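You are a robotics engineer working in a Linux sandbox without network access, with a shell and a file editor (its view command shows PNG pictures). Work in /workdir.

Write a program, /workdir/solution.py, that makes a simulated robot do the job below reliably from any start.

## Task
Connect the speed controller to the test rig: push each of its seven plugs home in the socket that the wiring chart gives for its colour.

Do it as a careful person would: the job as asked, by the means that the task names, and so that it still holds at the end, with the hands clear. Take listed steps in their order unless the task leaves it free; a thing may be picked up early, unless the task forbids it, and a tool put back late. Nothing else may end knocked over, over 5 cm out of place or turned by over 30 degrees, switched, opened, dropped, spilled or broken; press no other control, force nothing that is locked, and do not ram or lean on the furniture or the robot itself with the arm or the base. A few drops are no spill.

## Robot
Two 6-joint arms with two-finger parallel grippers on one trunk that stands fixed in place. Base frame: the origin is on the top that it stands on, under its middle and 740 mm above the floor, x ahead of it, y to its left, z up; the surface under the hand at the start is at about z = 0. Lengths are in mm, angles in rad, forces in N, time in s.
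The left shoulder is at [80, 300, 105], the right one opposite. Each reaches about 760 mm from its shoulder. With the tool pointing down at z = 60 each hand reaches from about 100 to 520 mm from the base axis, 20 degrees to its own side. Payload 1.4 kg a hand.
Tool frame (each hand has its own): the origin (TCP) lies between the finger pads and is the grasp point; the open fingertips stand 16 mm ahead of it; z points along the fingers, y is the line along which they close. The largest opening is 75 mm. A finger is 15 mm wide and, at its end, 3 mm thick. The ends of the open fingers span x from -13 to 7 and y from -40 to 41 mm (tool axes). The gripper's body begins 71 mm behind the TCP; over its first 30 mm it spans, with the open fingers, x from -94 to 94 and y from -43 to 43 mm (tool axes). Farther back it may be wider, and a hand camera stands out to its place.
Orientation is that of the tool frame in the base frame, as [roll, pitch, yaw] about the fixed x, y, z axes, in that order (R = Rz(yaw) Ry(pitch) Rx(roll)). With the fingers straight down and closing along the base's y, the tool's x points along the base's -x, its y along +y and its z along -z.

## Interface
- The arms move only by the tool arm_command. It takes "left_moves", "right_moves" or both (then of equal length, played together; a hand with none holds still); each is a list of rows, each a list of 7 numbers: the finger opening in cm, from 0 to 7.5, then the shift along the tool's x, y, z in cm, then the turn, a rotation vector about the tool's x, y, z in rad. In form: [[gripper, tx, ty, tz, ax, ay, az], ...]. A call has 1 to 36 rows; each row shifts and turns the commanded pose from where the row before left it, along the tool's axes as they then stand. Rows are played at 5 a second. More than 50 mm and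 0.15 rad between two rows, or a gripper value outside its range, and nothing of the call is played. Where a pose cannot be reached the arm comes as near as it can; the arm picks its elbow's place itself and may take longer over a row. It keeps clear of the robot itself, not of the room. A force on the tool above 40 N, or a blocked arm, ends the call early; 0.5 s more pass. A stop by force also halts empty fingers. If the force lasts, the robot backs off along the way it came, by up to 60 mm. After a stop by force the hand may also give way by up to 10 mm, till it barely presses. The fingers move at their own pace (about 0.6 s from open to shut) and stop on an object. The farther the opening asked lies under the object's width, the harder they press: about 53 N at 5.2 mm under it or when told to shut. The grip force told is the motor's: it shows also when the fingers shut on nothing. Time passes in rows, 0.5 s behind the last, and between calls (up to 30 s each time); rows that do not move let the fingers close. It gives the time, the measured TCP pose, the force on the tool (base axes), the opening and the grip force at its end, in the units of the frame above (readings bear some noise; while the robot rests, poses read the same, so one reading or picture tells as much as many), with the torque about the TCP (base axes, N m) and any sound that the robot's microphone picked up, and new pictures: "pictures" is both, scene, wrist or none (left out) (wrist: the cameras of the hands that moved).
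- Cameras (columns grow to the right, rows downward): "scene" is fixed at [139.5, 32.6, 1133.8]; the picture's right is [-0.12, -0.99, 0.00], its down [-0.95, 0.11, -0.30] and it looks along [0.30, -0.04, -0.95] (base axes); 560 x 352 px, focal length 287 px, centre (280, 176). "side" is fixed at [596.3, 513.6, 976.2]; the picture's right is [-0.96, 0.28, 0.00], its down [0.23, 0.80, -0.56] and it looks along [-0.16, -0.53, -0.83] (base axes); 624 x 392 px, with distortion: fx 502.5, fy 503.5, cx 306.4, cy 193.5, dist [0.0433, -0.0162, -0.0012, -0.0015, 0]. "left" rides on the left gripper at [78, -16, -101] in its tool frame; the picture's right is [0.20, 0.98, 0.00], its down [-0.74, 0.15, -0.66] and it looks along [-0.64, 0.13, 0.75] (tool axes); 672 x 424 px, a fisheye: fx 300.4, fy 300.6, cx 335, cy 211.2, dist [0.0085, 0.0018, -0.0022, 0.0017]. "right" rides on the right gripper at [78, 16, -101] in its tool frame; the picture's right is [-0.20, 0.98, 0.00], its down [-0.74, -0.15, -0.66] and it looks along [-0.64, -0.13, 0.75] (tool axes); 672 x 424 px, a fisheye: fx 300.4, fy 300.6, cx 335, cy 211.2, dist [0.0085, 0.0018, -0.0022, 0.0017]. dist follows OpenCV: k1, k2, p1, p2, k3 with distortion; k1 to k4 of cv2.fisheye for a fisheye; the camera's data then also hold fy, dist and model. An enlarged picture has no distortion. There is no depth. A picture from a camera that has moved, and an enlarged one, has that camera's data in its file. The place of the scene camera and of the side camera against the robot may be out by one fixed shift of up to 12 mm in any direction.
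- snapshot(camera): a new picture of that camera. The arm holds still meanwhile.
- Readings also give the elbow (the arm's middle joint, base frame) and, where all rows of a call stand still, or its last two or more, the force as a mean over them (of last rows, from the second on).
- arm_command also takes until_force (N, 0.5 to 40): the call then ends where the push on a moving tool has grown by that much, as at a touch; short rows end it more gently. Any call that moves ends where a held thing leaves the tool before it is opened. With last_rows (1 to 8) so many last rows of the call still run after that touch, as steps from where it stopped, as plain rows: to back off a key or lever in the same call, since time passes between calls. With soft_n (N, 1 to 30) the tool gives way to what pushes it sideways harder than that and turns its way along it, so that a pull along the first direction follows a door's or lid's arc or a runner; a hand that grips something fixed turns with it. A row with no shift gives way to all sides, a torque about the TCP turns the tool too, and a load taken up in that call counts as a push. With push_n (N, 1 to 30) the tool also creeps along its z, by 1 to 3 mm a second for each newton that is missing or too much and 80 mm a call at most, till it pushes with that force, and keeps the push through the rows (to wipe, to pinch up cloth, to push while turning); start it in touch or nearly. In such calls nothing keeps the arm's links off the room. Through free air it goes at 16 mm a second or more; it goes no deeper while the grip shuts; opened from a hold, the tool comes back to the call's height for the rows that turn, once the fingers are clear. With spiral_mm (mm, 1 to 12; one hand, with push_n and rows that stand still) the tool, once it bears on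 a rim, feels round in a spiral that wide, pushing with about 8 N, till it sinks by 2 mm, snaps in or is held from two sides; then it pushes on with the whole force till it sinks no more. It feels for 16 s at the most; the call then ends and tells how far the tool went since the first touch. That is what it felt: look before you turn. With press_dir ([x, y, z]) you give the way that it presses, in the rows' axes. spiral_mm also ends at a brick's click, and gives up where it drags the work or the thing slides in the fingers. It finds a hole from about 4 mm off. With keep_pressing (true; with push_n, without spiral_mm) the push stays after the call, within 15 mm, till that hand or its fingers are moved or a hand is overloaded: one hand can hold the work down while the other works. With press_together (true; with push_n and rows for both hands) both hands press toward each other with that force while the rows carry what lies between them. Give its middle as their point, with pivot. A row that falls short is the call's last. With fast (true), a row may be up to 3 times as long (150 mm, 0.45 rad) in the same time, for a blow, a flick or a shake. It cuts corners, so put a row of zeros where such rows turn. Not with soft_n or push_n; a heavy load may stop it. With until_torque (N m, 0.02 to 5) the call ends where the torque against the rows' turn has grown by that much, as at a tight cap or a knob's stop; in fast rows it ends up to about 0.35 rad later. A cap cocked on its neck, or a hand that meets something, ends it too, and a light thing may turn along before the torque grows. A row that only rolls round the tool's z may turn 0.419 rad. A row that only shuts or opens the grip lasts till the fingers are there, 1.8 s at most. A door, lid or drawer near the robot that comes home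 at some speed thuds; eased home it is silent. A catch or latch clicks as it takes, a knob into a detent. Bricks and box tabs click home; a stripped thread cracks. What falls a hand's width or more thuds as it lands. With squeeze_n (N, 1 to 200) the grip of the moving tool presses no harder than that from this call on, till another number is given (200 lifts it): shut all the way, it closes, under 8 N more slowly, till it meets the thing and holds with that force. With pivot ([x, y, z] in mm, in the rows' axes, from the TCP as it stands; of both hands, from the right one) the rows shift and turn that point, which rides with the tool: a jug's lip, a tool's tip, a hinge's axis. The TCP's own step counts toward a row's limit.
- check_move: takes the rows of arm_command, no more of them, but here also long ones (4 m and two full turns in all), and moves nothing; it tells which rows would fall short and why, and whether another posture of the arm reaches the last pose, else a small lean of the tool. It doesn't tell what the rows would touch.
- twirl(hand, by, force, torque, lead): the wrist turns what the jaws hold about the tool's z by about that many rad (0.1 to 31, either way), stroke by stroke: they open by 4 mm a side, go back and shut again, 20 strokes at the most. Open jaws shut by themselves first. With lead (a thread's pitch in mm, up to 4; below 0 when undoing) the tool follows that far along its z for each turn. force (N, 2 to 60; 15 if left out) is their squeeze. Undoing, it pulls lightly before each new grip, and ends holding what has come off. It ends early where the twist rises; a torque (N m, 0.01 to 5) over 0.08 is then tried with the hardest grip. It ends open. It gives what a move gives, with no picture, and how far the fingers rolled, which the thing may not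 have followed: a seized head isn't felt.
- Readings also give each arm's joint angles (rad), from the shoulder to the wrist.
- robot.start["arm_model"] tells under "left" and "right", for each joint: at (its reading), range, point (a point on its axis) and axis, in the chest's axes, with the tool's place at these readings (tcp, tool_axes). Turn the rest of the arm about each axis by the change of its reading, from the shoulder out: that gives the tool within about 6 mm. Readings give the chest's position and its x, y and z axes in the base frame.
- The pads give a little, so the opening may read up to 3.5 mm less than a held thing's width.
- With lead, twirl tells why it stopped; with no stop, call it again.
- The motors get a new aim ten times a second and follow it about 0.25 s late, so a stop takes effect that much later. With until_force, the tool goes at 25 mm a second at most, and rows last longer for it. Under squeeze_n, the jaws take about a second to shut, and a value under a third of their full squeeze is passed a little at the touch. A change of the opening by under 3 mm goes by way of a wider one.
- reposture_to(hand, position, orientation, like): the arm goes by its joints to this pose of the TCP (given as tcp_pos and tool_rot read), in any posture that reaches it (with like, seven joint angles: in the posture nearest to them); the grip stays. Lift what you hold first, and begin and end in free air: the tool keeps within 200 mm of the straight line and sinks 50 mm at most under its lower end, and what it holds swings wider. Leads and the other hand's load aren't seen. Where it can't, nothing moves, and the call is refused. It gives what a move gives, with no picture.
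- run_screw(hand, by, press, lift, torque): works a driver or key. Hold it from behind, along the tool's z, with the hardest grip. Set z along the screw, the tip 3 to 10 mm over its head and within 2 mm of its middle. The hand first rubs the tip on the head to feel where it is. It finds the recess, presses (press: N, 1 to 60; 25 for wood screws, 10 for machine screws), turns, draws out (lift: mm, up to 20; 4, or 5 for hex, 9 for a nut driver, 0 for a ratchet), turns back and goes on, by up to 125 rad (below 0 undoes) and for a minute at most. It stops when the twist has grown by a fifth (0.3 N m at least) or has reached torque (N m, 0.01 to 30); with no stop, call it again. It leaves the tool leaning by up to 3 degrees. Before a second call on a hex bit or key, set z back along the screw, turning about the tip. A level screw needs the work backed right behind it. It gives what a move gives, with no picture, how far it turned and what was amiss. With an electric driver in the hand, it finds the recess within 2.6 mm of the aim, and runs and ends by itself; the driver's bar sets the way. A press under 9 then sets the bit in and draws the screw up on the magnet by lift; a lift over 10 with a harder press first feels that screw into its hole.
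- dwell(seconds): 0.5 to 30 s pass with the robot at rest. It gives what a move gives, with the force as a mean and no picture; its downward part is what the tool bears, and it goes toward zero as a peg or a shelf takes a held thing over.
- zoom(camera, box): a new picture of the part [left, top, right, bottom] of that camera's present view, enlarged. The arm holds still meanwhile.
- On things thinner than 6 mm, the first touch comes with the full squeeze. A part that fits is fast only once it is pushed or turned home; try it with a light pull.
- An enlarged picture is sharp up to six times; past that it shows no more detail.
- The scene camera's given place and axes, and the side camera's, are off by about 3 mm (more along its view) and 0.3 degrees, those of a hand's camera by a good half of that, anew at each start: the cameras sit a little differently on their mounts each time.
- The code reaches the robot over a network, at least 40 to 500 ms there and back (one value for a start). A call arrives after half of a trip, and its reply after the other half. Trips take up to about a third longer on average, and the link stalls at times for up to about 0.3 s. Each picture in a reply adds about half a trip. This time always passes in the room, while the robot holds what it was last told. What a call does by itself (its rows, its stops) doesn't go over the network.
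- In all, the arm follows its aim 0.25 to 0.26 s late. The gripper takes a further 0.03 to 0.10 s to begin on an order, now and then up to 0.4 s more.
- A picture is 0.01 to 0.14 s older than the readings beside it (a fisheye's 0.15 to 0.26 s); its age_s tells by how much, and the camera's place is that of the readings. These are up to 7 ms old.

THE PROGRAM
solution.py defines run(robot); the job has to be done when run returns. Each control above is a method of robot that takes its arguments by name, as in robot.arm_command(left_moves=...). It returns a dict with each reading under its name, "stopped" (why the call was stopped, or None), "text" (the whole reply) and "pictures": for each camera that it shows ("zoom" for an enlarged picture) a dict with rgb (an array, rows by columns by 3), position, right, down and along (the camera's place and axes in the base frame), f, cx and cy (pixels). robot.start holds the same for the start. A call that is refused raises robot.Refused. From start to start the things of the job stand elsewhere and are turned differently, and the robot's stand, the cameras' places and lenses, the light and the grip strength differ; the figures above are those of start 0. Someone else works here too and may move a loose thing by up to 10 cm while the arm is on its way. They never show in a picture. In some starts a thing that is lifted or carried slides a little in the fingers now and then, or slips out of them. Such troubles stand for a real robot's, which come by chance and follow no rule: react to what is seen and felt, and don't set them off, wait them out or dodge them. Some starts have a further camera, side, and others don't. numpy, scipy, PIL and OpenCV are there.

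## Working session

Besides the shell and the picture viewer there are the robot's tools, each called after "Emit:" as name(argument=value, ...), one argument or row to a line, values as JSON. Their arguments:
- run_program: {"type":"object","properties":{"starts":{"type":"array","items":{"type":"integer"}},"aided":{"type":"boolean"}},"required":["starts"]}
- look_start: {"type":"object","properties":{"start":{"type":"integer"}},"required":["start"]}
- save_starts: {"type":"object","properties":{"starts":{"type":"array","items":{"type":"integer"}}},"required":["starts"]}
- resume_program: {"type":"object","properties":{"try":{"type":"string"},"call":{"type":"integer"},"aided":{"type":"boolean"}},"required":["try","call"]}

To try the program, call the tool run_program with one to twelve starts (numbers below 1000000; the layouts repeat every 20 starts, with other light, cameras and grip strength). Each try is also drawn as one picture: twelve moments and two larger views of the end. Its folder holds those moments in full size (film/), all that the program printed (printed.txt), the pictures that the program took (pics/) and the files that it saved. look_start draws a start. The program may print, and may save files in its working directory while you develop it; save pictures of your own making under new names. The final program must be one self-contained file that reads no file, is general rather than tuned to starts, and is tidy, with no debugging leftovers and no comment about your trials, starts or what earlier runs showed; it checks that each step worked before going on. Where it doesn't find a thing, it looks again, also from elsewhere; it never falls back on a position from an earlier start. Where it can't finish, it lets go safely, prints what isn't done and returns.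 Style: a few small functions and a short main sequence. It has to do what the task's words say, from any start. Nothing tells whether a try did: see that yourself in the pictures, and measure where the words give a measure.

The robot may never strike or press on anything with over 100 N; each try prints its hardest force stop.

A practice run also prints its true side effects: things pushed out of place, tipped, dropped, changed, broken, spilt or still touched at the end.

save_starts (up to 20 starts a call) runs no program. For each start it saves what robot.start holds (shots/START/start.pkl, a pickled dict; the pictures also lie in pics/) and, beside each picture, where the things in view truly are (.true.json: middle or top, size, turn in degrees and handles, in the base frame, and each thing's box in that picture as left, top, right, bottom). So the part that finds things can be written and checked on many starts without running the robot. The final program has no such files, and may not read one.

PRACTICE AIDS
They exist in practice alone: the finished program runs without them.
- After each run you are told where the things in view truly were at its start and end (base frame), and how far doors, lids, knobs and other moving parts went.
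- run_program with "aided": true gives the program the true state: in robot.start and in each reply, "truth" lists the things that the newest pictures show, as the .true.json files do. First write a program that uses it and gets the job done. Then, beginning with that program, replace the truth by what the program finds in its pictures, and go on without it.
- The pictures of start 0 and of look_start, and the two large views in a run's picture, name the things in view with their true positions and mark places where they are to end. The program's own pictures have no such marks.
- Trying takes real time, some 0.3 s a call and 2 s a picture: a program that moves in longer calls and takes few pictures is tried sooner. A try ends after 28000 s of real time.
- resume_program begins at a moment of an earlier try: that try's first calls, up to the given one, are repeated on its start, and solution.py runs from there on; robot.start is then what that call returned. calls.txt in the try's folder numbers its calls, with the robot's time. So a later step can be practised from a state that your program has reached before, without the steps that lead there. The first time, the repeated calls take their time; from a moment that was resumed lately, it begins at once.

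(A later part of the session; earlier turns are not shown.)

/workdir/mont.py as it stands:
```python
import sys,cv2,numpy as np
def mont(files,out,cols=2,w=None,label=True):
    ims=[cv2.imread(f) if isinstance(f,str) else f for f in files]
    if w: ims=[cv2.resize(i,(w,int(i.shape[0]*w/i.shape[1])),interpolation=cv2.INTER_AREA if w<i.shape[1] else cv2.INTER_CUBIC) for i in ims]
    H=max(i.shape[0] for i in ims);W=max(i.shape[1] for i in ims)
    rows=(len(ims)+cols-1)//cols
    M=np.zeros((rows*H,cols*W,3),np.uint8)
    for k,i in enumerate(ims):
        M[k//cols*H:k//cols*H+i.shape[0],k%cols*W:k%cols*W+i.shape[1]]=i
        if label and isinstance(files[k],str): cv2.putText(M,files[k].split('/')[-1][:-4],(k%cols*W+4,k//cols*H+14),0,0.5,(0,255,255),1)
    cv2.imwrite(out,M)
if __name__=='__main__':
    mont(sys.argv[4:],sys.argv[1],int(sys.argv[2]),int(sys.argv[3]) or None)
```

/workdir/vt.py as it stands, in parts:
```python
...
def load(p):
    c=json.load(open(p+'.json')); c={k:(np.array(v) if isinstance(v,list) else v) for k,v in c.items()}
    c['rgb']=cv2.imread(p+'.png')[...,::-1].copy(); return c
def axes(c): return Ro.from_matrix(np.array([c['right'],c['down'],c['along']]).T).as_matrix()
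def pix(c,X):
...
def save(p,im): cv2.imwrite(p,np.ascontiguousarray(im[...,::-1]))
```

View /workdir/v/a.png

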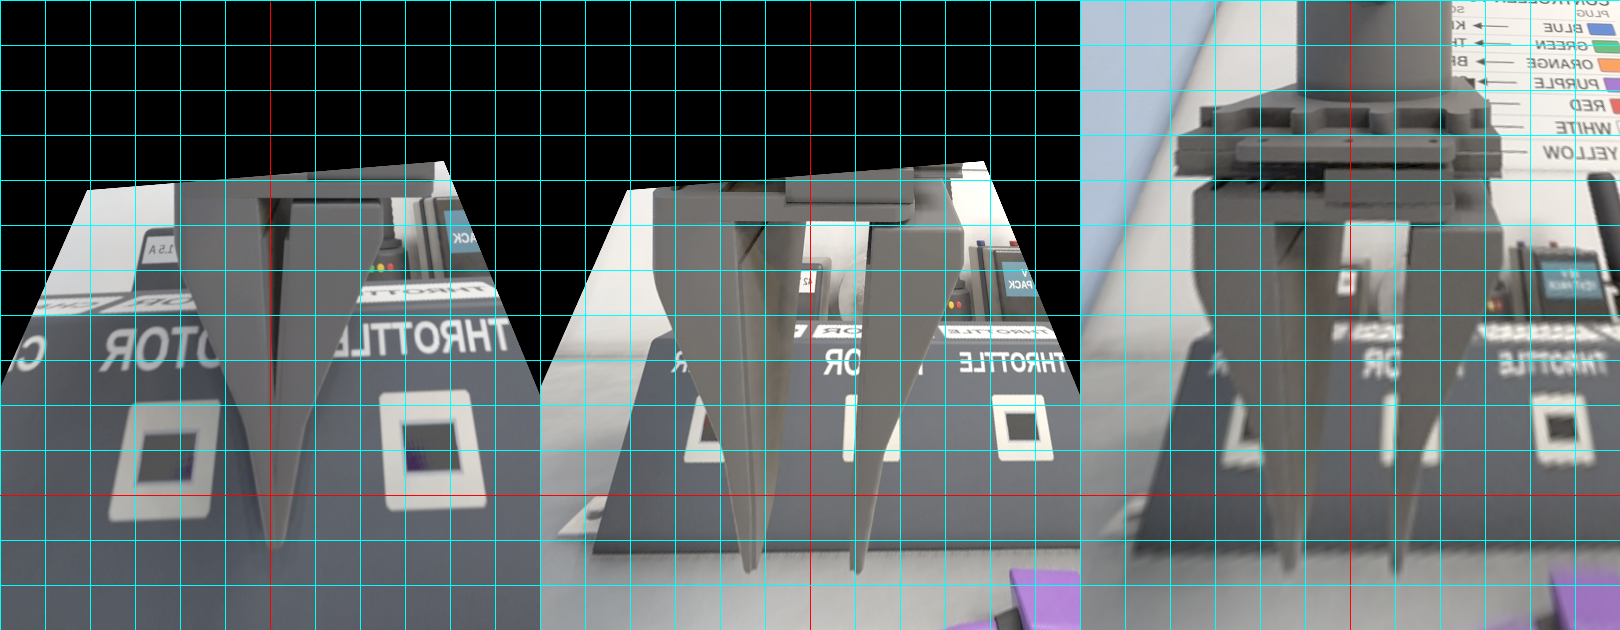

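```bash
cd /workdir; python3 - <<'EOF'
from vt import *
rows=[];M={'left':[],'right':[]}
for i in range(20):
    s=pickle.load(open(f'shots/{i}/start.pkl','rb'));row=[];o=[]
    for h in('left','right'):
        c=s['pictures'][h];R=Ro.from_euler('xyz',s[h+'_tool_rot']).as_matrix();p=R.T@(c['position']-s[h+'_tcp_pos']);A=R.T@axes(c)
        M[h].append(np.r_[p,np.degrees(Ro.from_matrix(A).as_rotvec())])
        for y in(-38.5,38.5):
            u=pix(c,(np.array([5,y,16])-p)@A);u0=np.round(pix(c,(np.array([5,y,16])-[78,16 if h=='right' else -16,-101])@A)/1).astype(int) if i==0 else U[(h,y)]
            if i==0: U=globals().setdefault('U',{});U[(h,y)]=u0
            im=cv2.resize(c['rgb'][u0[1]-12:u0[1]+12,u0[0]-10:u0[0]+10],None,fx=4,fy=4,interpolation=cv2.INTER_CUBIC)
            q=(u-u0+[10.5,12.5])*4;cv2.circle(im,(int(q[0]),int(q[1])),2,(255,0,0),-1);cv2.line(im,(0,50),(80,50),(0,255,0),1)
            row.append(im)
    rows.append(np.vstack(row))
save('v/a.png',np.hstack(rows))
for h in M: print(h,np.mean(M[h],0),np.std(M[h],0))
EOF
```

```text
left [  77.66  -15.96 -100.65  -34.32  -27.94   74.7 ] [1.21 0.75 0.2  0.08 0.05 0.08]
right [  77.79   16.02 -101.08  -29.49  -36.23   96.82] [0.64 0.94 0.19 0.07 0.06 0.07]
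```

View /workdir/v/a.png

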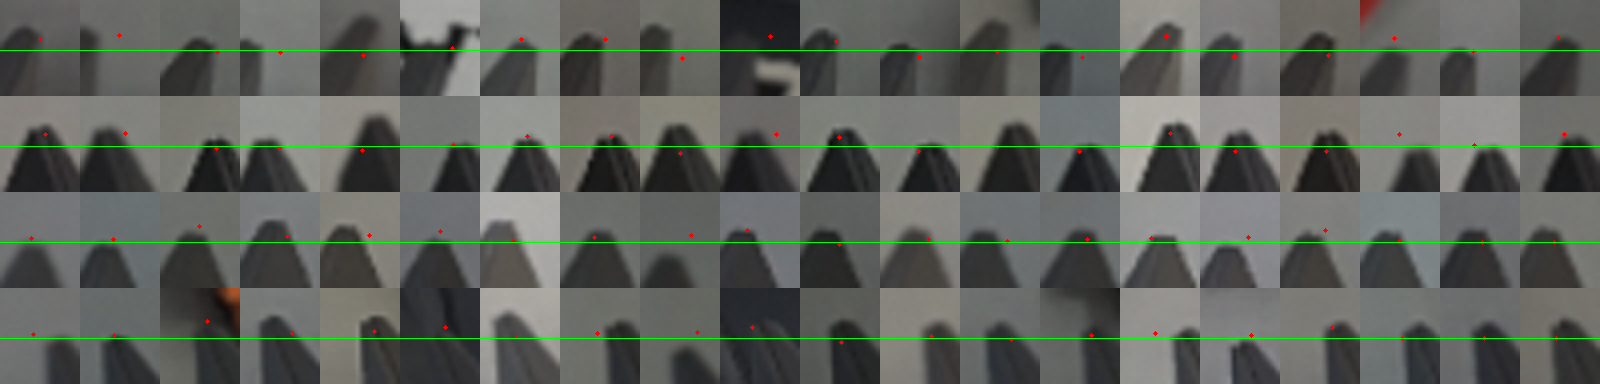

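```bash
cd /workdir; mkdir -p src; cat > src/a_head.py <<'EOF'
"""Plug the speed controller's seven leads into the test rig, as the wiring chart says.

Everything is measured with the hand cameras.  Lengths are mm, forces N, poses 4x4 matrices.
Bench frame: origin on the bench under the middle socket, x into the rig, y left, z up.
Plug frame: origin in the middle of the body, x toward the nose, y across its wide side.
"""
import itertools

import cv2
import numpy as np
from scipy.optimize import least_squares, linear_sum_assignment
from scipy.spatial.transform import Rotation

# The rig: a row of framed sockets in its front face, and a label on top over each.
SOCKET_Y = 75.0 * np.arange(-3, 4)
SOCKET_Z = 38.0
FRAME_HALF, HOLE_HALF = (13.6, 11.15), (7.6, 4.6)
RIG_TOP, RIG_FOOT, RIG_HALF, RIG_DEPTH = 70.0, 1.3, 270.0, 45.0
LABEL_HALF, LABEL_X = 34.15, (4.9, 31.9)

# A plug: body and nose as rounded boxes (middle, half sizes, edge radius).
BODY = (np.zeros(3), np.array([13.0, 10.5, 8.0]), 1.5)
NOSE = (np.array([18.0, 0.0, 0.0]), np.array([7.0, 7.25, 4.4]), 1.5)
BODY_FRONT, NOSE_TIP = 13.0, 25.0
HUES = {"red": 0.0, "orange": 20.0, "yellow": 47.0, "green": 133.0, "blue": 222.0, "purple": 271.0}
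COLOURS = (*HUES, "white")

# The hand, in the tool frame.  A finger's y counts outward from its pad.
FINGER = np.array([[7, 0, 16], [7, 2, 16], [-5, 0, 16], [-5, 2, 16], [7, 7, -17], [-27, 0, -7],
                   [-27, 6, -7], [7, 15, -35], [7, 23, -52], [7, 23, -68], [7, 0, -68],
                   [-49, 0, -30], [-49, 13, -30], [-90, 0, -50], [-90, 23, -52]], float)
PALM = np.array(list(itertools.product((-94, 12), (-43, 43), (-101, -61))), float)
JOINT_STIFFNESS = np.array([80.0, 80.0, 80.0, 10.0, 10.0, 10.0])  # N m / rad


class Setback(Exception):
    """A step did not work out."""


# ---------------------------------------------------------------- poses

def pose(shift=(0, 0, 0), turn=(0, 0, 0)):
    out = np.eye(4)
    out[:3, :3] = Rotation.from_rotvec(np.array(turn, float)).as_matrix()
    out[:3, 3] = shift
    return out


def twist(matrix):
    """The shift and the rotation vector of a pose, as six numbers."""
    return np.r_[matrix[:3, 3], Rotation.from_matrix(matrix[:3, :3]).as_rotvec()]


def inv(matrix):
    return np.linalg.inv(matrix)


def apply(matrix, points):
    return np.asarray(points, float) @ matrix[:3, :3].T + matrix[:3, 3]


def unit(vectors):
    return vectors / (np.linalg.norm(vectors, axis=-1, keepdims=True) + 1e-12)


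def level(position, yaw=0.0):
    """A level frame at a position, turned by yaw degrees."""
    return pose(position, (0, 0, np.radians(yaw)))


def hand_pose(position, yaw, tilt, roll=0.0):
    """The tool pointing down, then tilted forward by tilt degrees toward the heading yaw."""
    return (level(position, yaw) @ pose(turn=(np.radians(roll), 0, 0))
            @ pose(turn=(0, np.pi - np.radians(tilt), 0)))


def heading(matrix):
    return np.degrees(np.arctan2(matrix[1, 0], matrix[0, 0]))

EOF
cat > src/collect.py <<'EOF'
import pickle
class Arm:
    def __init__(s,robot,side):
        s.robot,s.side=robot,side;st=robot.start
        m=st['arm_model'][side];k=[0,1,3,4,5,6];s.k=k
        s.at=np.array(m['at'])[k];s.rng=np.array(m['range'])[k];c=np.array(st['chest position'])
        s.pt=np.array(m['point'])[k]+c;s.ax=unit(np.array(m['axis'])[k])
        s.home=pose(np.array(m['tcp'])+c,Rotation.from_matrix(np.array(m['tool_axes']).T).as_rotvec())
        s.aim=pose(st[side+'_tcp_pos'],Rotation.from_euler('xyz',st[side+'_tool_rot']).as_rotvec());s.q=s.at.copy()
    def fk(s,q):
        T=np.eye(4);J=[]
        for a,p,d in zip(s.ax,s.pt,q-s.at):
            J.append((T[:3,:3]@a,apply(T,p)));T=T@pose(p,a*d)@pose(-p)
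        T=T@s.home
        return T,np.array([np.r_[np.cross(a,T[:3,3]-o),a] for a,o in J]).T
    def ik(s,G):
        q=s.q.copy();W=np.array([1,1,1,200,200,200.])
        for i in range(60):
            T,J=s.fk(q);e=W*np.r_[G[:3,3]-T[:3,3],twist(G@inv(T))[3:]]
            if np.linalg.norm(e)<1e-2:break
            A=W[:,None]*J;d=np.linalg.solve(A.T@A+np.eye(6)*(1+np.linalg.norm(e)*5),A.T@e)
            q=np.clip(q+d*min(1,.3/np.abs(d).max()),s.rng[:,0]+.06,s.rng[:,1]-.06)
        if np.linalg.norm(e)>1: print('short',s.side,G[:3,3],np.linalg.norm(e),q)
        return q
    def go(s,G,g=75):
        q=s.ik(G);n=1
        while True:
            P=[s.aim]+[s.fk(s.q+(q-s.q)*(i+1)/n)[0] for i in range(n)]
            R=np.array([twist(inv(a)@b) for a,b in zip(P,P[1:])])
            if np.linalg.norm(R[:,:3],axis=1).max()<45 and np.linalg.norm(R[:,3:],axis=1).max()<.145:break
            n+=1
        o=s.robot.arm_command(**{s.side+'_moves':[[g/10,*(r[:3]/10),*r[3:]] for r in R]+[[g/10,0,0,0,0,0,0]]*2});s.q=q;s.aim=P[-1]
        if o['stopped'] or 'reach' in o['text']:print(o['text'])
def run(robot):
    LOG=[];A={h:Arm(robot,h) for h in('left','right')}
    def z(h,box,tag):
        o=robot.zoom(camera=h,box=box);o.pop('truth',0);LOG.append((tag,h,o,A[h].q.copy()))
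    for h,s in(('left',1),('right',-1)): A[h].go(hand_pose([290,330*s,190],0,25))
    for h,s in(('left',1),('right',-1)):
        a=A[h]
        a.go(hand_pose([290,90*s,220],-8*s,42));z(h,[130,20,540,260],'survey')
        for b in ([170,60,330,190],[255,60,415,190],[340,60,500,190]):z(h,b,'labels')
        a.go(hand_pose([390,120*s,360],-12*s,90));z(h,[200,20,470,200],'chart')
        a.go(hand_pose([370,160*s,190],0,12));z(h,[140,0,530,200],'over');z(h,[220,130,450,210],'tips')
        for p,yaw,t in(([370,120*s,90],-60*s,30),([380,200*s,75],0,30),([390,30*s,80],0,30),([370,250*s,80],-30*s,20)):
            a.go(hand_pose(p,yaw,t),36);z(h,[110,40,560,330],'cal')
        a.go(hand_pose([290,330*s,190],0,25))
    pickle.dump((robot.start['arm_model'],LOG),open('log.pkl','wb'))
EOF
cat src/a_head.py src/collect.py > solution.py; python3 - <<'EOF'
import pickle,runpy
class R:
    start=pickle.load(open('shots/0/start.pkl','rb'))
    def arm_command(s,**k): print(len(list(k.values())[0]),end=' ');return {'stopped':None,'text':''}
    def zoom(s,**k): return {}
runpy.run_path('solution.py')['run'](R())
EOF
rm log.pkl
```

```text
6 6 9 9 13 10 10 7 8 6 9 9 13 10 10 7 8 6 
```

Emit:
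run_program(
  starts=[0,2,7,14,19],
)

```text
start 0: the program ran to its end; ended at 51 s after 40 calls; force stops 0; side effects: none; picture: runs/006_start0/film.png
truly, at the start (base frame, mm): green loom lead middle [304.0, -110.0, 4.0]; green loom plug middle [338.0, -46.0, 8.0], turned 3.0 degrees; purple loom lead middle [333.0, -127.0, 4.0]; purple loom plug middle [435.0, -69.0, 8.0], turned 1.0 degrees; yellow loom lead middle [260.0, -160.0, 4.0]; yellow loom plug middle [373.0, -212.0, 8.0], turned -86.0 degrees; orange loom lead middle [255.0, -187.0, 4.0]; orange loom plug middle [388.0, -254.0, 8.0], turned -92.0 degrees; blue loom lead middle [311.0, 144.0, 4.0]; blue loom plug middle [342.0, 63.0, 8.0], turned 180.0 degrees; red loom lead middle [298.0, 185.0, 4.0]; red loom plug middle [378.0, 117.0, 8.0], turned -178.0 degrees; white loom lead middle [272.0, 217.0, 4.0]; white loom plug middle [417.0, 267.0, 8.0], turned -87.0 degrees; scrap tray middle [335.0, 480.0, 13.0], turned -93.0 degrees; brass thumb nut middle [285.0, 662.0, 110.0], turned -90.0 degrees
truly, at the end (base frame, mm): green loom lead middle [304.0, -110.0, 4.0]; green loom plug middle [338.0, -46.0, 8.0], turned 3.0 degrees; purple loom lead middle [333.0, -127.0, 4.0]; purple loom plug middle [435.0, -69.0, 8.0], turned 1.0 degrees; yellow loom lead middle [260.0, -160.0, 4.0]; yellow loom plug middle [373.0, -212.0, 8.0], turned -86.0 degrees; orange loom lead middle [255.0, -187.0, 4.0]; orange loom plug middle [388.0, -254.0, 8.0], turned -92.0 degrees; blue loom lead middle [311.0, 144.0, 4.0]; blue loom plug middle [342.0, 63.0, 8.0], turned 180.0 degrees; red loom lead middle [298.0, 185.0, 4.0]; red loom plug middle [378.0, 117.0, 8.0], turned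 -178.0 degrees; white loom lead middle [272.0, 217.0, 4.0]; white loom plug middle [417.0, 267.0, 8.0], turned -87.0 degrees; scrap tray middle [335.0, 480.0, 13.0], turned -93.0 degrees; brass thumb nut middle [285.0, 662.0, 110.0], turned -90.0 degrees

start 2: the program ran to its end; ended at 47 s after 40 calls; force stops 0; side effects: none; picture: runs/006_start2/film.png
truly, at the start (base frame, mm): green loom lead middle [326.0, -43.0, 4.0]; green loom plug middle [371.0, 41.0, 8.0], turned -3.0 degrees; purple loom lead middle [337.0, -98.0, 4.0]; purple loom plug middle [441.0, -76.0, 8.0], turned 0.0 degrees; yellow loom lead middle [297.0, -112.0, 4.0]; yellow loom plug middle [429.0, -180.0, 8.0], turned -85.0 degrees; orange loom lead middle [281.0, -142.0, 4.0]; orange loom plug middle [426.0, -225.0, 8.0], turned -85.0 degrees; blue loom lead middle [308.0, 205.0, 4.0]; blue loom plug middle [355.0, 140.0, 8.0], turned -179.0 degrees; red loom lead middle [317.0, 240.0, 4.0]; red loom plug middle [409.0, 184.0, 8.0], turned -180.0 degrees; white loom lead middle [276.0, 268.0, 4.0]; white loom plug middle [423.0, 311.0, 8.0], turned -98.0 degrees; scrap tray middle [335.0, 530.0, 13.0], turned -93.0 degrees; brass thumb nut middle [285.0, 712.0, 110.0], turned -90.0 degrees
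truly, at the end (base frame, mm): green loom lead middle [326.0, -43.0, 4.0]; green loom plug middle [371.0, 41.0, 8.0], turned -3.0 degrees; purple loom lead middle [337.0, -98.0, 4.0]; purple loom plug middle [441.0, -76.0, 8.0], turned 0.0 degrees; yellow loom lead middle [297.0, -112.0, 4.0]; yellow loom plug middle [429.0, -180.0, 8.0], turned -85.0 degrees; orange loom lead middle [281.0, -142.0, 4.0]; orange loom plug middle [426.0, -225.0, 8.0], turned -85.0 degrees; blue loom lead middle [308.0, 205.0, 4.0]; blue loom plug middle [355.0, 140.0, 8.0], turned -179.0 degrees; red loom lead middle [317.0, 240.0, 4.0]; red loom plug middle [409.0, 184.0, 8.0], turned -180.0 degrees; white loom lead middle [276.0, 268.0, 4.0]; white loom plug middle [423.0, 311.0, 8.0], turned -98.0 degrees; scrap tray middle [335.0, 530.0, 13.0], turned -93.0 degrees; brass thumb nut middle [285.0, 712.0, 110.0], turned -90.0 degrees

start 7: the program ran to its end; ended at 58 s after 40 calls; force stops 0; side effects: none; picture: runs/006_start7/film.png
truly, at the start (base frame, mm): green loom lead middle [332.0, -34.0, 4.0]; green loom plug middle [362.0, 58.0, 8.0], turned 8.0 degrees; purple loom lead middle [350.0, -84.0, 4.0]; purple loom plug middle [453.0, -42.0, 8.0], turned 5.0 degrees; yellow loom lead middle [304.0, -104.0, 4.0]; yellow loom plug middle [444.0, -150.0, 8.0], turned -84.0 degrees; orange loom lead middle [246.0, -138.0, 4.0]; orange loom plug middle [369.0, -199.0, 8.0], turned -83.0 degrees; blue loom lead middle [305.0, 196.0, 4.0]; blue loom plug middle [329.0, 119.0, 8.0], turned 175.0 degrees; red loom lead middle [309.0, 240.0, 4.0]; red loom plug middle [391.0, 182.0, 8.0], turned 176.0 degrees; white loom lead middle [278.0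, 271.0, 4.0]; white loom plug middle [427.0, 328.0, 8.0], turned -93.0 degrees; scrap tray middle [335.0, 530.0, 13.0], turned -93.0 degrees; brass thumb nut middle [285.0, 712.0, 110.0], turned -90.0 degrees
truly, at the end (base frame, mm): green loom lead middle [332.0, -34.0, 4.0]; green loom plug middle [362.0, 58.0, 8.0], turned 8.0 degrees; purple loom lead middle [350.0, -84.0, 4.0]; purple loom plug middle [453.0, -42.0, 8.0], turned 5.0 degrees; yellow loom lead middle [304.0, -104.0, 4.0]; yellow loom plug middle [444.0, -150.0, 8.0], turned -84.0 degrees; orange loom lead middle [246.0, -138.0, 4.0]; orange loom plug middle [369.0, -199.0, 8.0], turned -83.0 degrees; blue loom lead middle [305.0, 196.0, 4.0]; blue loom plug middle [329.0, 119.0, 8.0], turned 175.0 degrees; red loom lead middle [309.0, 240.0, 4.0]; red loom plug middle [391.0, 182.0, 8.0], turned 176.0 degrees; white loom lead middle [278.0, 271.0, 4.0]; white loom plug middle [427.0, 328.0, 8.0], turned -93.0 degrees; scrap tray middle [335.0, 530.0, 13.0], turned -93.0 degrees; brass thumb nut middle [285.0, 712.0, 110.0], turned -90.0 degrees

start 14: the program ran to its end; ended at 52 s after 40 calls; force stops 0; side effects: none; picture: runs/006_start14/film.png
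truly, at the start (base frame, mm): green loom lead middle [319.0, -107.0, 4.0]; green loom plug middle [376.0, -40.0, 8.0], turned -6.0 degrees; purple loom lead middle [324.0, -140.0, 4.0]; purple loom plug middle [420.0, -97.0, 8.0], turned -2.0 degrees; yellow loom lead middle [264.0, -164.0, 4.0]; yellow loom plug middle [375.0, -228.0, 8.0], turned -89.0 degrees; orange loom lead middle [271.0, -188.0, 4.0]; orange loom plug middle [419.0, -274.0, 8.0], turned -94.0 degrees; blue loom lead middle [326.0, 137.0, 4.0]; blue loom plug middle [377.0, 52.0, 8.0], turned -174.0 degrees; red loom lead middle [317.0, 194.0, 4.0]; red loom plug middle [411.0, 146.0, 8.0], turned 178.0 degrees; white loom lead middle [262.0, 234.0, 4.0]; white loom plug middle [393.0, 324.0, 8.0], turned -97.0 degrees; scrap tray middle [335.0, 480.0, 13.0], turned -93.0 degrees; brass thumb nut middle [285.0, 662.0, 110.0], turned -90.0 degrees
truly, at the end (base frame, mm): green loom lead middle [319.0, -107.0, 4.0]; green loom plug middle [376.0, -40.0, 8.0], turned -6.0 degrees; purple loom lead middle [324.0, -140.0, 4.0]; purple loom plug middle [420.0, -97.0, 8.0], turned -2.0 degrees; yellow loom lead middle [264.0, -164.0, 4.0]; yellow loom plug middle [375.0, -228.0, 8.0], turned -89.0 degrees; orange loom lead middle [271.0, -188.0, 4.0]; orange loom plug middle [419.0, -274.0, 8.0], turned -94.0 degrees; blue loom lead middle [326.0, 137.0, 4.0]; blue loom plug middle [377.0, 52.0, 8.0], turned -174.0 degrees; red loom lead middle [317.0, 194.0, 4.0]; red loom plug middle [411.0, 146.0, 8.0], turned 178.0 degrees; white loom lead middle [262.0, 234.0, 4.0]; white loom plug middle [393.0, 324.0, 8.0], turned -97.0 degrees; scrap tray middle [335.0, 480.0, 13.0], turned -93.0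 degrees; brass thumb nut middle [285.0, 662.0, 110.0], turned -90.0 degrees

start 19: the program ran to its end; ended at 48 s after 40 calls; force stops 0; side effects: none; picture: runs/006_start19/film.png
truly, at the start (base frame, mm): green loom lead middle [319.0, -143.0, 4.0]; green loom plug middle [360.0, -58.0, 8.0], turned -7.0 degrees; purple loom lead middle [345.0, -170.0, 4.0]; purple loom plug middle [453.0, -104.0, 8.0], turned -7.0 degrees; yellow loom lead middle [299.0, -211.0, 4.0]; yellow loom plug middle [434.0, -282.0, 8.0], turned -94.0 degrees; orange loom lead middle [261.0, -249.0, 4.0]; orange loom plug middle [386.0, -356.0, 8.0], turned -87.0 degrees; blue loom lead middle [314.0, 110.0, 4.0]; blue loom plug middle [373.0, 53.0, 8.0], turned -177.0 degrees; red loom lead middle [318.0, 145.0, 4.0]; red loom plug middle [413.0, 102.0, 8.0], turned 175.0 degrees; white loom lead middle [253.0, 178.0, 4.0]; white loom plug middle [384.0, 256.0, 8.0], turned -91.0 degrees; scrap tray middle [335.0, 430.0, 13.0], turned -93.0 degrees; brass thumb nut middle [285.0, 612.0, 110.0], turned -90.0 degrees
truly, at the end (base frame, mm): green loom lead middle [319.0, -143.0, 4.0]; green loom plug middle [360.0, -58.0, 8.0], turned -7.0 degrees; purple loom lead middle [345.0, -170.0, 4.0]; purple loom plug middle [453.0, -104.0, 8.0], turned -7.0 degrees; yellow loom lead middle [299.0, -211.0, 4.0]; yellow loom plug middle [434.0, -282.0, 8.0], turned -94.0 degrees; orange loom lead middle [261.0, -249.0, 4.0]; orange loom plug middle [386.0, -356.0, 8.0], turned -87.0 degrees; blue loom lead middle [314.0, 110.0, 4.0]; blue loom plug middle [373.0, 53.0, 8.0], turned -177.0 degrees; red loom lead middle [318.0, 145.0, 4.0]; red loom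 plug middle [413.0, 102.0, 8.0], turned 175.0 degrees; white loom lead middle [253.0, 178.0, 4.0]; white loom plug middle [384.0, 256.0, 8.0], turned -91.0 degrees; scrap tray middle [335.0, 430.0, 13.0], turned -93.0 degrees; brass thumb nut middle [285.0, 612.0, 110.0], turned -90.0 degrees
```

```bash
cd /workdir; python3 - <<'EOF'
from vt import *
import mont,glob
m,L=pickle.load(open(glob.glob('runs/006_start2/log.pkl')[0],'rb'))
ims=[np.ascontiguousarray(o['pictures']['zoom']['rgb'][...,::-1]) for t,h,o,q in L]
print([(t,o['pictures']['zoom']['f']) for t,h,o,q in L[:11]])
mont.mont(ims[:11]+ims[11:12],'v/a.png',4,420)
EOF
```

```text
[('survey', 345.9), ('labels', 1021.2), ('labels', 1125.8), ('labels', 1021.2), ('chart', 595.0), ('over', 355.2), ('tips', 814.8), ('cal', 312.7), ('cal', 312.7), ('cal', 312.7), ('cal', 312.7)]
```

View /workdir/v/a.png

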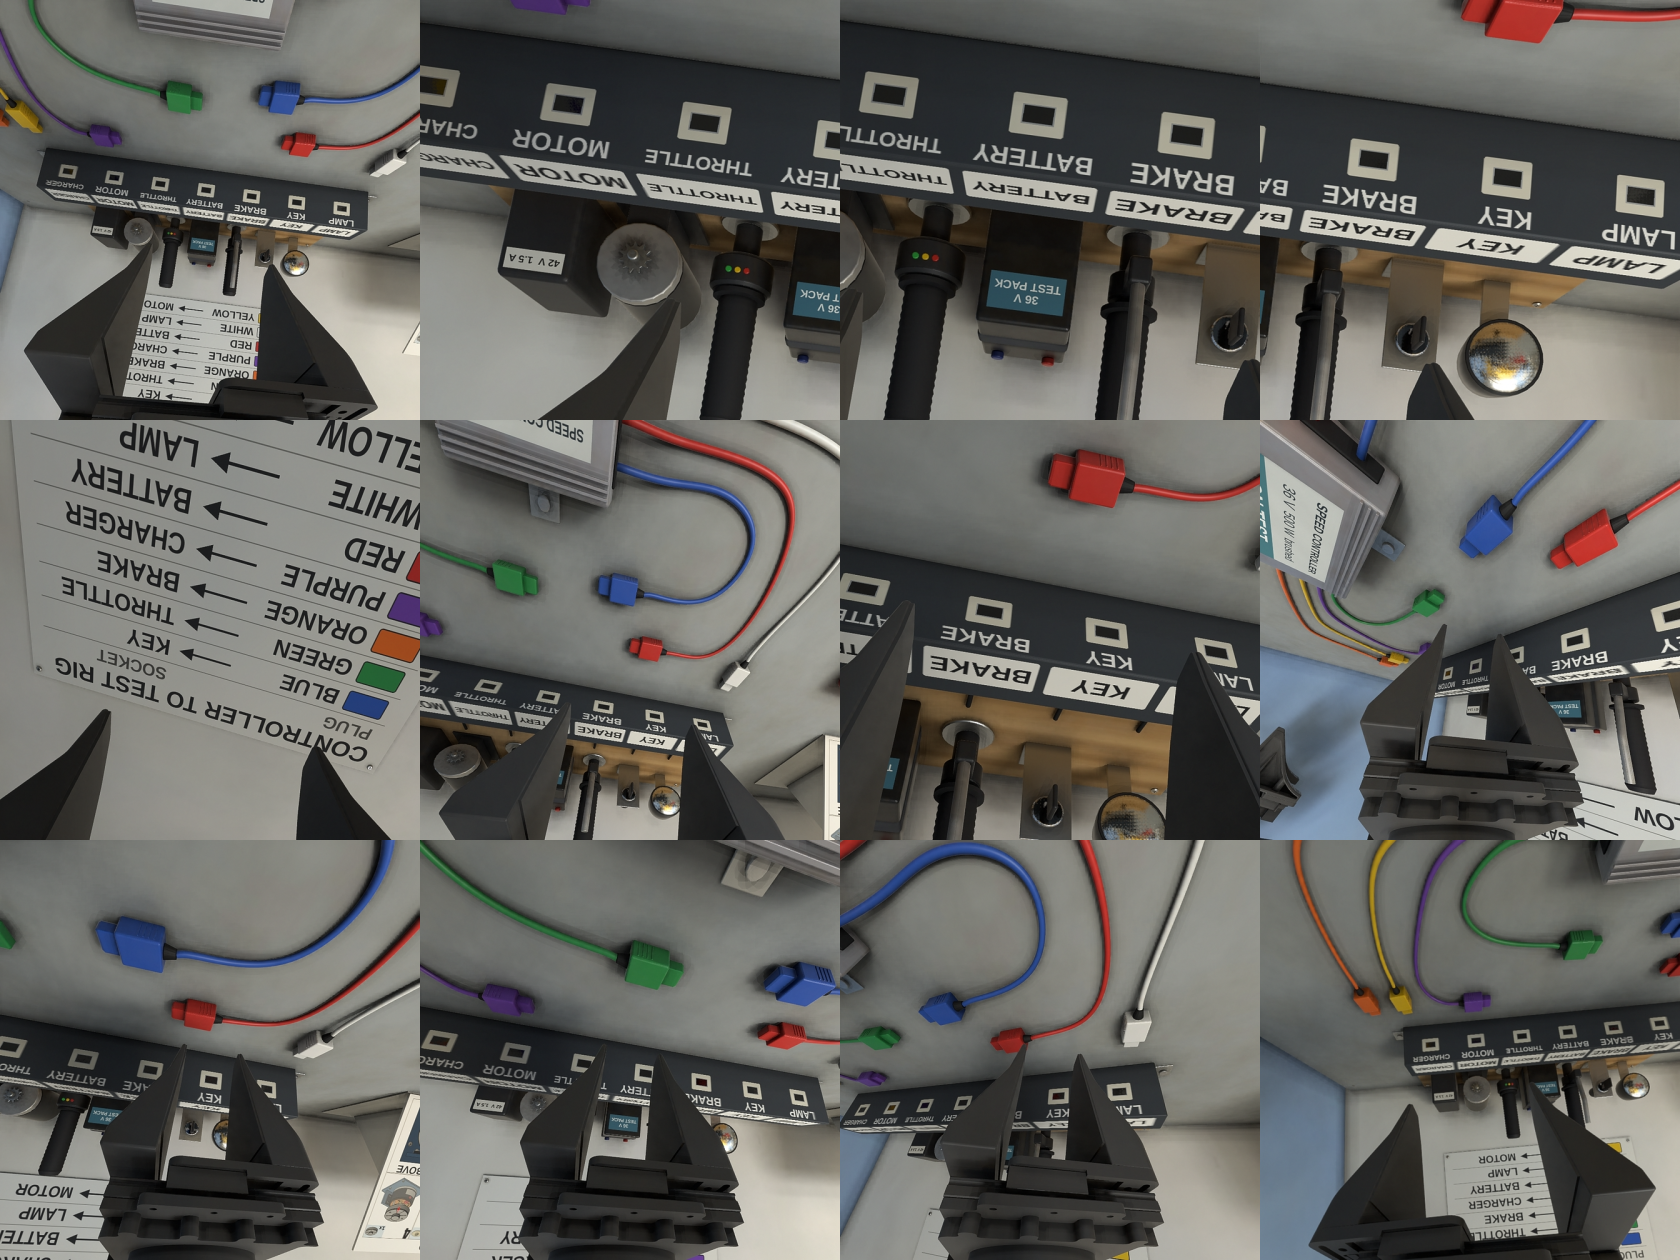

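```bash
cd /workdir; cat > src/b_vision.py <<'EOF'

# ---------------------------------------------------------------- pictures and model fitting

def hand_parts(gap):
    """Point sets whose convex hulls cover the two fingers and the palm."""
    finger = FINGER + [0, gap / 2, 0]
    return [finger, finger * [1, -1, 1], PALM]


class View:
    """An enlarged picture of a hand camera.  Its methods take poses in the camera's frame."""

    def __init__(self, picture, mount, gap):
        self.rgb = cv2.GaussianBlur(np.asarray(picture["rgb"], np.float32), (0, 0), 0.7)
        self.grey = self.rgb.mean(axis=2)
        self.f = picture["f"]
        self.centre = np.array([picture["cx"], picture["cy"]]) - 0.5
        self.size = np.array(self.grey.shape[::-1])
        self.hand = np.zeros(self.grey.shape, np.float32)
        for part in hand_parts(gap):
            self.paint(self.hand, apply(inv(mount), part), 1.0)
        margin = 2 * int(self.f / 70) + 1
        self.hand = cv2.dilate(self.hand, np.ones((margin, margin)))

    def pixels(self, points):
        return self.centre + self.f * points[..., :2] / np.maximum(points[..., 2:], 5.0)

    def ray(self, pixel):
        return unit(np.r_[(np.asarray(pixel) - self.centre) / self.f, 1.0])

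    def shows(self, points, border=3):
        """Which points lie inside the picture."""
        at = self.pixels(points)
        return (points[:, 2] > 20) & (at > border).all(1) & (at < self.size - border).all(1)

    def sample(self, field, pixels, outside=0.0):
        pixels = pixels.astype(np.float32)
        return cv2.remap(field, pixels[..., 0], pixels[..., 1], cv2.INTER_LINEAR,
                         borderValue=(outside,) * 3)

    def paint(self, canvas, points, value, origin=(0, 0), scale=1.0):
        if points[:, 2].min() > 5:
            at = (self.pixels(points) - origin) * scale * 8
            cv2.fillConvexPoly(canvas, cv2.convexHull(at.astype(np.int32)), value, shift=3)

    def flatten(self, field, plane, width, height, scale):
        """A square-on picture of a patch round a plane's origin: its x right, its y down."""
        x, y = np.meshgrid(np.arange(-width / 2, width / 2, 1 / scale),
                           np.arange(-height / 2, height / 2, 1 / scale))
        return self.sample(field, self.pixels(apply(plane, np.dstack([x, y, 0 * x]))))


def match(view, field, guesses, patches, slack, px_per_mm=1.5):
    """Slide each guess across the picture by up to slack; return the best score and its pose.

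    Patches are (points, weight) in the thing's frame: where the field should be high or low.
    """
    best = (-np.inf, guesses[0])
    distance = guesses[0][2, 3]
    scale = min(1.0, px_per_mm * distance / view.f)
    pad = int(slack * view.f / distance * scale) + 1
    small = cv2.resize(field, None, fx=scale, fy=scale, interpolation=cv2.INTER_AREA)
    padded = cv2.copyMakeBorder(small, pad, pad, pad, pad, cv2.BORDER_CONSTANT, value=0)
    for guess in guesses:
        placed = [(apply(guess, points), weight) for points, weight in patches]
        at = view.pixels(np.vstack([points for points, _ in placed])) * scale
        low = np.maximum(at.min(0), 0).astype(int)
        high = np.minimum(at.max(0) + 1, small.shape[::-1]).astype(int)
        if (high - low).min() < 4:
            continue
        template = np.zeros((high - low)[::-1], np.float32)
        for points, weight in placed:
            view.paint(template, points, weight, low / scale, scale)
        window = padded[low[1]:high[1] + 2 * pad, low[0]:high[0] + 2 * pad]
        _, score, _, place = cv2.minMaxLoc(cv2.matchTemplate(window, template, cv2.TM_CCORR))
        score /= np.abs(template).sum() + 1e-6
        if score > best[0]:
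            shift = (np.array(place) - pad) / scale * distance / view.f
            best = (score, pose((*shift, 0)) @ guess)
    return best


def find_edges(view, field, at, normals, reach, contrast):
    """Along each normal, how far off the field falls most steeply, and whether it clearly does."""
    steps = np.arange(-np.ceil(reach) - 2, np.ceil(reach) + 2.1, 0.5)
    profile = view.sample(field, at[:, None] + steps[:, None] * normals[:, None])
    fall = np.maximum(profile[:, :-4] - profile[:, 4:], 0)
    steps = steps[2:-2]
    peak = (fall * np.exp(-0.5 * (steps / (1.5 * reach)) ** 2)).argmax(1)
    top = fall[np.arange(len(at)), peak]
    crest = np.maximum(fall - 0.6 * top[:, None], 0) * (np.abs(steps - steps[peak, None]) <= 2.5)
    return (crest * steps).sum(1) / (crest.sum(1) + 1e-9), top > contrast


def fit_edges(view, field, guess, outline, spread, reaches, contrast):
    """Refine a pose until the thing's outline lies on falling edges of the field.

    outline(pose) gives points with their tangents and outward directions, spread the guess's
    uncertainty in the thing's frame, reaches the search widths in mm, coarse to fine.
    Returns the pose, the share of the outline that was found, and the information matrix.
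    """
    found, share, prior = guess, 0.0, np.diag(1 / np.square(spread))
    information = np.zeros((6, 6))
    for reach in reaches:
        local, tangents, outward = outline(found)
        points, turn = apply(found, local), found[:3, :3]
        keep = view.shows(points)
        if keep.sum() < 12:
            return guess, 0.0, information
        local, points, tangents, outward = local[keep], points[keep], tangents[keep], outward[keep]
        at = view.pixels(points)
        normals = unit((view.pixels(points + 0.1 * tangents @ turn.T) - at)[:, ::-1] * [1, -1])
        outside = view.pixels(points + 0.1 * outward @ turn.T) - at
        normals *= np.sign((outside * normals).sum(1, keepdims=True))
        reach_px = max(2.0, reach * view.f / np.median(points[:, 2]))
        offsets, clear = find_edges(view, field, at, normals, reach_px, contrast)
        depth = points[:, 2:]
        by_shift = view.f / depth * np.c_[normals, -(normals * points[:, :2] / depth).sum(1)] @ turn
        jacobian = np.c_[by_shift, np.cross(local, by_shift)]
        drift, step = twist(inv(guess) @ found), np.zeros(6)
        for width in reach_px * np.array([1.0, 0.5, 0.3, 0.2, 0.2]):
            weights = clear / (1 + ((offsets - jacobian @ step) / width) ** 2) ** 2
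            weights /= (0.6 + width) ** 2 * 2
            information = jacobian.T @ (weights[:, None] * jacobian)
            step = np.linalg.solve(information + prior, jacobian.T @ (weights * offsets) - prior @ drift)
        share = np.mean(clear & (np.abs(offsets - jacobian @ step) < 0.4 * reach_px))
        found = found @ pose(step[:3], step[3:])
    return found, share, information


# ---------------------------------------------------------------- the rig

def rectangle(middle, first, second):
    """Corners, in order, of a rectangle with the given half sides."""
    return np.array(middle, float) + np.array([[-1, -1], [1, -1], [1, 1], [-1, 1]]) @ [first, second]


def rig_model(taken):
    """The rig's light and dark patches and its light-to-dark edges, without taken sockets."""
    patches, edges = [], []

    def border(corners, sign, count):
        for start, end in zip(corners, np.roll(corners, -1, 0)):
            outward = sign * unit((start + end) / 2 - corners.mean(0))
            edges.extend((start + t * (end - start), unit(end - start), outward)
                         for t in np.linspace(0.15, 0.85, count))

    for index, y in enumerate(SOCKET_Y):
        label = rectangle((np.mean(LABEL_X), y, RIG_TOP), (np.ptp(LABEL_X) / 2, 0, 0), (0, LABEL_HALF, 0))
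        patches += [(rectangle((0, y, 30), (0, 37.5, 0), (0, 0, 24)), -0.25), (label, 0.3)]
        border(label, 1, 8)
        edges += [((0, y + dy, RIG_FOOT), (0, 1, 0), (0, 0, 1)) for dy in np.linspace(-33, 33, 10)]
        if index not in taken:
            for (wide, high), sign in ((FRAME_HALF, 1), (HOLE_HALF, -1)):
                corners = rectangle((0, y, SOCKET_Z), (0, wide, 0), (0, 0, high))
                patches.append((corners, 1.0 * sign))
                border(corners, sign, 8 if sign > 0 else 4)
    return patches, np.array(edges, float).transpose(1, 0, 2)


def fit_rig(view, guess, taken=(), slack=25.0, hidden=None):
    """The bench frame as a camera sees it, the share of the rig found, and the information."""
    patches, (points, tangents, outward) = rig_model(taken)
    hidden = view.hand if hidden is None else np.maximum(view.hand, hidden)
    sockets = apply(guess, [(0, y, SOCKET_Z) for y in SOCKET_Y])
    middle = view.ray(view.size / 2)
    pivot = pose((0, SOCKET_Y[np.argmax(unit(sockets) @ middle)], SOCKET_Z))
    points = points - pivot[:3, 3]
    found = guess @ pivot
    if slack:
        dark, light = np.percentile(view.grey[hidden == 0], (10, 99))
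        field = np.clip(2.5 * (view.grey - dark) / (light - dark) - 1, -1, 1) * (1 - hidden)
        guesses = [found @ pose(found[2, :3] * dz, found[2, :3] * np.radians(turn))
                   for dz in (0, -10, 10) for turn in (0, -2, 2, -4, 4)]
        found = match(view, field.astype(np.float32), guesses,
                      [(corners - pivot[:3, 3], weight) for corners, weight in patches], slack, 0.8)[1]

    def outline(at):
        free = view.sample(hidden, view.pixels(apply(at, points))[None])[0] == 0
        return points[free], tangents[free], outward[free]

    spread = (10, 10, 10, 0.05, 0.05, 0.05) if slack else (4, 4, 4, 0.012, 0.012, 0.012)
    found, share, information = fit_edges(view, view.grey, found, outline, spread,
                                          (5, 4, 3, 2, 1.2, 0.8, 0.8), 10.0)
    carry = adjoint(inv(pivot))
    return found @ inv(pivot), share, carry.T @ information @ carry


def socket_rings(view):
    """Rays to all light rings with a dark hole of a socket's proportions."""
    rays = []
    for limit in np.linspace(0.35, 0.7, 4) * np.percentile(view.grey, 99):
        contours, tree = cv2.findContours((view.grey > limit).astype(np.uint8), cv2.RETR_CCOMP,
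                                          cv2.CHAIN_APPROX_NONE)
        for contour, (_, _, child, parent) in zip(contours, tree[0] if contours else ()):
            area = cv2.contourArea(contour)
            if parent >= 0 or child < 0 or area < 60 or tree[0][child][0] >= 0:
                continue
            solid = area > 0.88 * cv2.contourArea(cv2.convexHull(contour))
            ray = view.ray(contour[:, 0].mean(0))
            if (solid and 0.1 < cv2.contourArea(contours[child]) / area < 0.5
                    and all(np.linalg.norm(ray - other) > 0.01 for other in rays)):
                rays.append(ray)
    return np.array(rays).reshape(-1, 3)


def search_rig(view, up):
    """Find the bench frame with no guess but the way up, from a picture of the whole socket row."""
    rays, best = socket_rings(view), (0.0, None, None)
    for first, last in itertools.combinations(rays, 2):
        if max(first @ up, last @ up) > -0.1:
            continue
        ends = np.array([first / -(first @ up), last / -(last @ up)])
        ends *= np.ptp(SOCKET_Y) / np.linalg.norm(ends[1] - ends[0])
        left = unit(ends[1] - ends[0])
        left *= np.sign(np.cross(left, up) @ ends.mean(0))
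        guess = np.eye(4)
        guess[:3] = np.c_[np.cross(left, up), left, up, ends.mean(0) - SOCKET_Z * up]
        sockets = unit(apply(guess, [(0, y, SOCKET_Z) for y in SOCKET_Y]))
        if (np.linalg.norm(sockets[:, None] - rays, axis=2).min(1) < 0.035).sum() >= 6:
            found, share, information = fit_rig(view, guess)
            best = max(best, (share, found, information), key=lambda entry: entry[0])
    return best[1], best[0], best[2]

EOF
python3 - <<'EOF'
s=open('/workdir/src/a_head.py').read()
s=s.replace('''def apply(matrix''','''def adjoint(matrix):
    """Turns a small motion given in a frame into the same motion given in that frame's parent."""
    turn = matrix[:3, :3]
    return np.block([[turn, np.cross(matrix[:3, 3], turn.T).T], [np.zeros((3, 3)), turn]])


def apply(matrix''')
open('/workdir/src/a_head.py','w').write(s)
EOF
cat > lib.py <<'EOF'
import glob,pickle,mont,time,json,sys,os
for _f in sorted(glob.glob('/workdir/src/[a-y]_*.py')): exec(compile(open(_f).read(),_f,'exec'))
np.set_printoptions(precision=2,suppress=True,linewidth=190)
def rdpose(o,h): return pose(o[h+'_tcp_pos'],Rotation.from_euler('xyz',o[h+'_tool_rot']).as_rotvec())
def campose(c):
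    T=np.eye(4);T[:3,:3]=Rotation.from_matrix(np.array([c['right'],c['down'],c['along']]).T).as_matrix();T[:3,3]=c['position'];return T
def tw(T): t=twist(T);t[3:]=np.degrees(t[3:]);return t
def dots(im,uv,col=(255,0,0),r=1):
    for p in uv:
        if abs(p).max()<3000: cv2.circle(im,(int(p[0]*8),int(p[1]*8)),int(8*r),col,-1,cv2.LINE_AA,3)
def bgr(im): return np.ascontiguousarray(np.clip(im,0,255).astype('u1')[...,::-1])
EOF
cat > t_rig.py <<'EOF'
from lib import *
OBS={};ims=[]
for st in (0,2,7,14,19):
    m,L=pickle.load(open(f'runs/006_start{st}/log.pkl','rb'));s0=pickle.load(open(f'shots/{st}/start.pkl','rb'))
    for tag,h,o,q in L:
        if tag in('labels','chart','tips'):continue
        c=o['pictures']['zoom'];C=campose(c);mount=inv(rdpose(s0,h))@campose(s0['pictures'][h]);v=View(c,mount,o[h+'_finger_gap']);t=time.time()
        if tag=='survey': T,sh,I=search_rig(v,C[2,:3]);B=C@T if T is not None else None
        else: T,sh,I=fit_rig(v,inv(C)@B)
        if T is None: print(st,h,'none',len(socket_rings(v)));continue
        print(st,h,tag,round(sh,2),tw(C@T),'%.2fs'%(time.time()-t)) if st in(0,2) or sh<.7 else 0
        OBS.setdefault((st,h),[]).append((rdpose(o,h),mount,T,I,sh,m[h],q))
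        if st==2 and h=='left' or sh<.5:
            im=(v.rgb*(1-.0*v.hand[...,None])+v.hand[...,None]*[0,0,50]).clip(0,255).astype('u1');dots(im,v.pixels(apply(T,rig_model(())[1][0])));ims.append(bgr(im))
pickle.dump(OBS,open('obs.pkl','wb'));mont.mont(ims[:9],'v/a.png',3,500)
EOF
python3 t_rig.py
```

```text
Traceback (most recent call last):
  File "/workdir/t_rig.py", line 7, in <module>
    c=o['pictures']['zoom'];C=campose(c);mount=inv(rdpose(s0,h))@campose(s0['pictures'][h]);v=View(c,mount,o[h+'_finger_gap']);t=time.time()
                                                                                                           ~^^^^^^^^^^^^^^^^^
KeyError: 'left_finger_gap'
```

```bash
cd /workdir; python3 -c "
import pickle;m,L=pickle.load(open('runs/006_start0/log.pkl','rb'));o=L[0][2];print(o.keys(),o['text'],{k:v for k,v in o['pictures']['zoom'].items() if k!='rgb'})"; sed -i "s/o\[h+'_finger_gap'\]/36 if tag=='cal' else 75/; s/append((rdpose(o,h),/append((C@inv(mount),/" t_rig.py; python3 t_rig.py
```

```text
dict_keys(['stopped', 'text', '1.15 times; it has an f, cx and cy of its own', 'pictures']) 1.15 times; it has an f, cx and cy of its own {'position': array([162.6,  93.8, 243.9]), 'right': array([-0.0037,  0.991 , -0.1343]), 'down': array([0.1369, 0.1335, 0.9815]), 'along': array([ 0.9905, -0.0147, -0.1361]), 'f': 345.9, 'cx': 335.8, 'cy': 458.8, 'age_s': 0.187}
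0 left none 7Traceback (most recent call last):
  File "/workdir/t_rig.py", line 9, in <module>
    else: T,sh,I=fit_rig(v,inv(C)@B)
                           ~~~~~~^~
ValueError: matmul: Input operand 1 does not have enough dimensions (has 0, gufunc core with signature (n?,k),(k,m?)->(n?,m?) requires 1)
```

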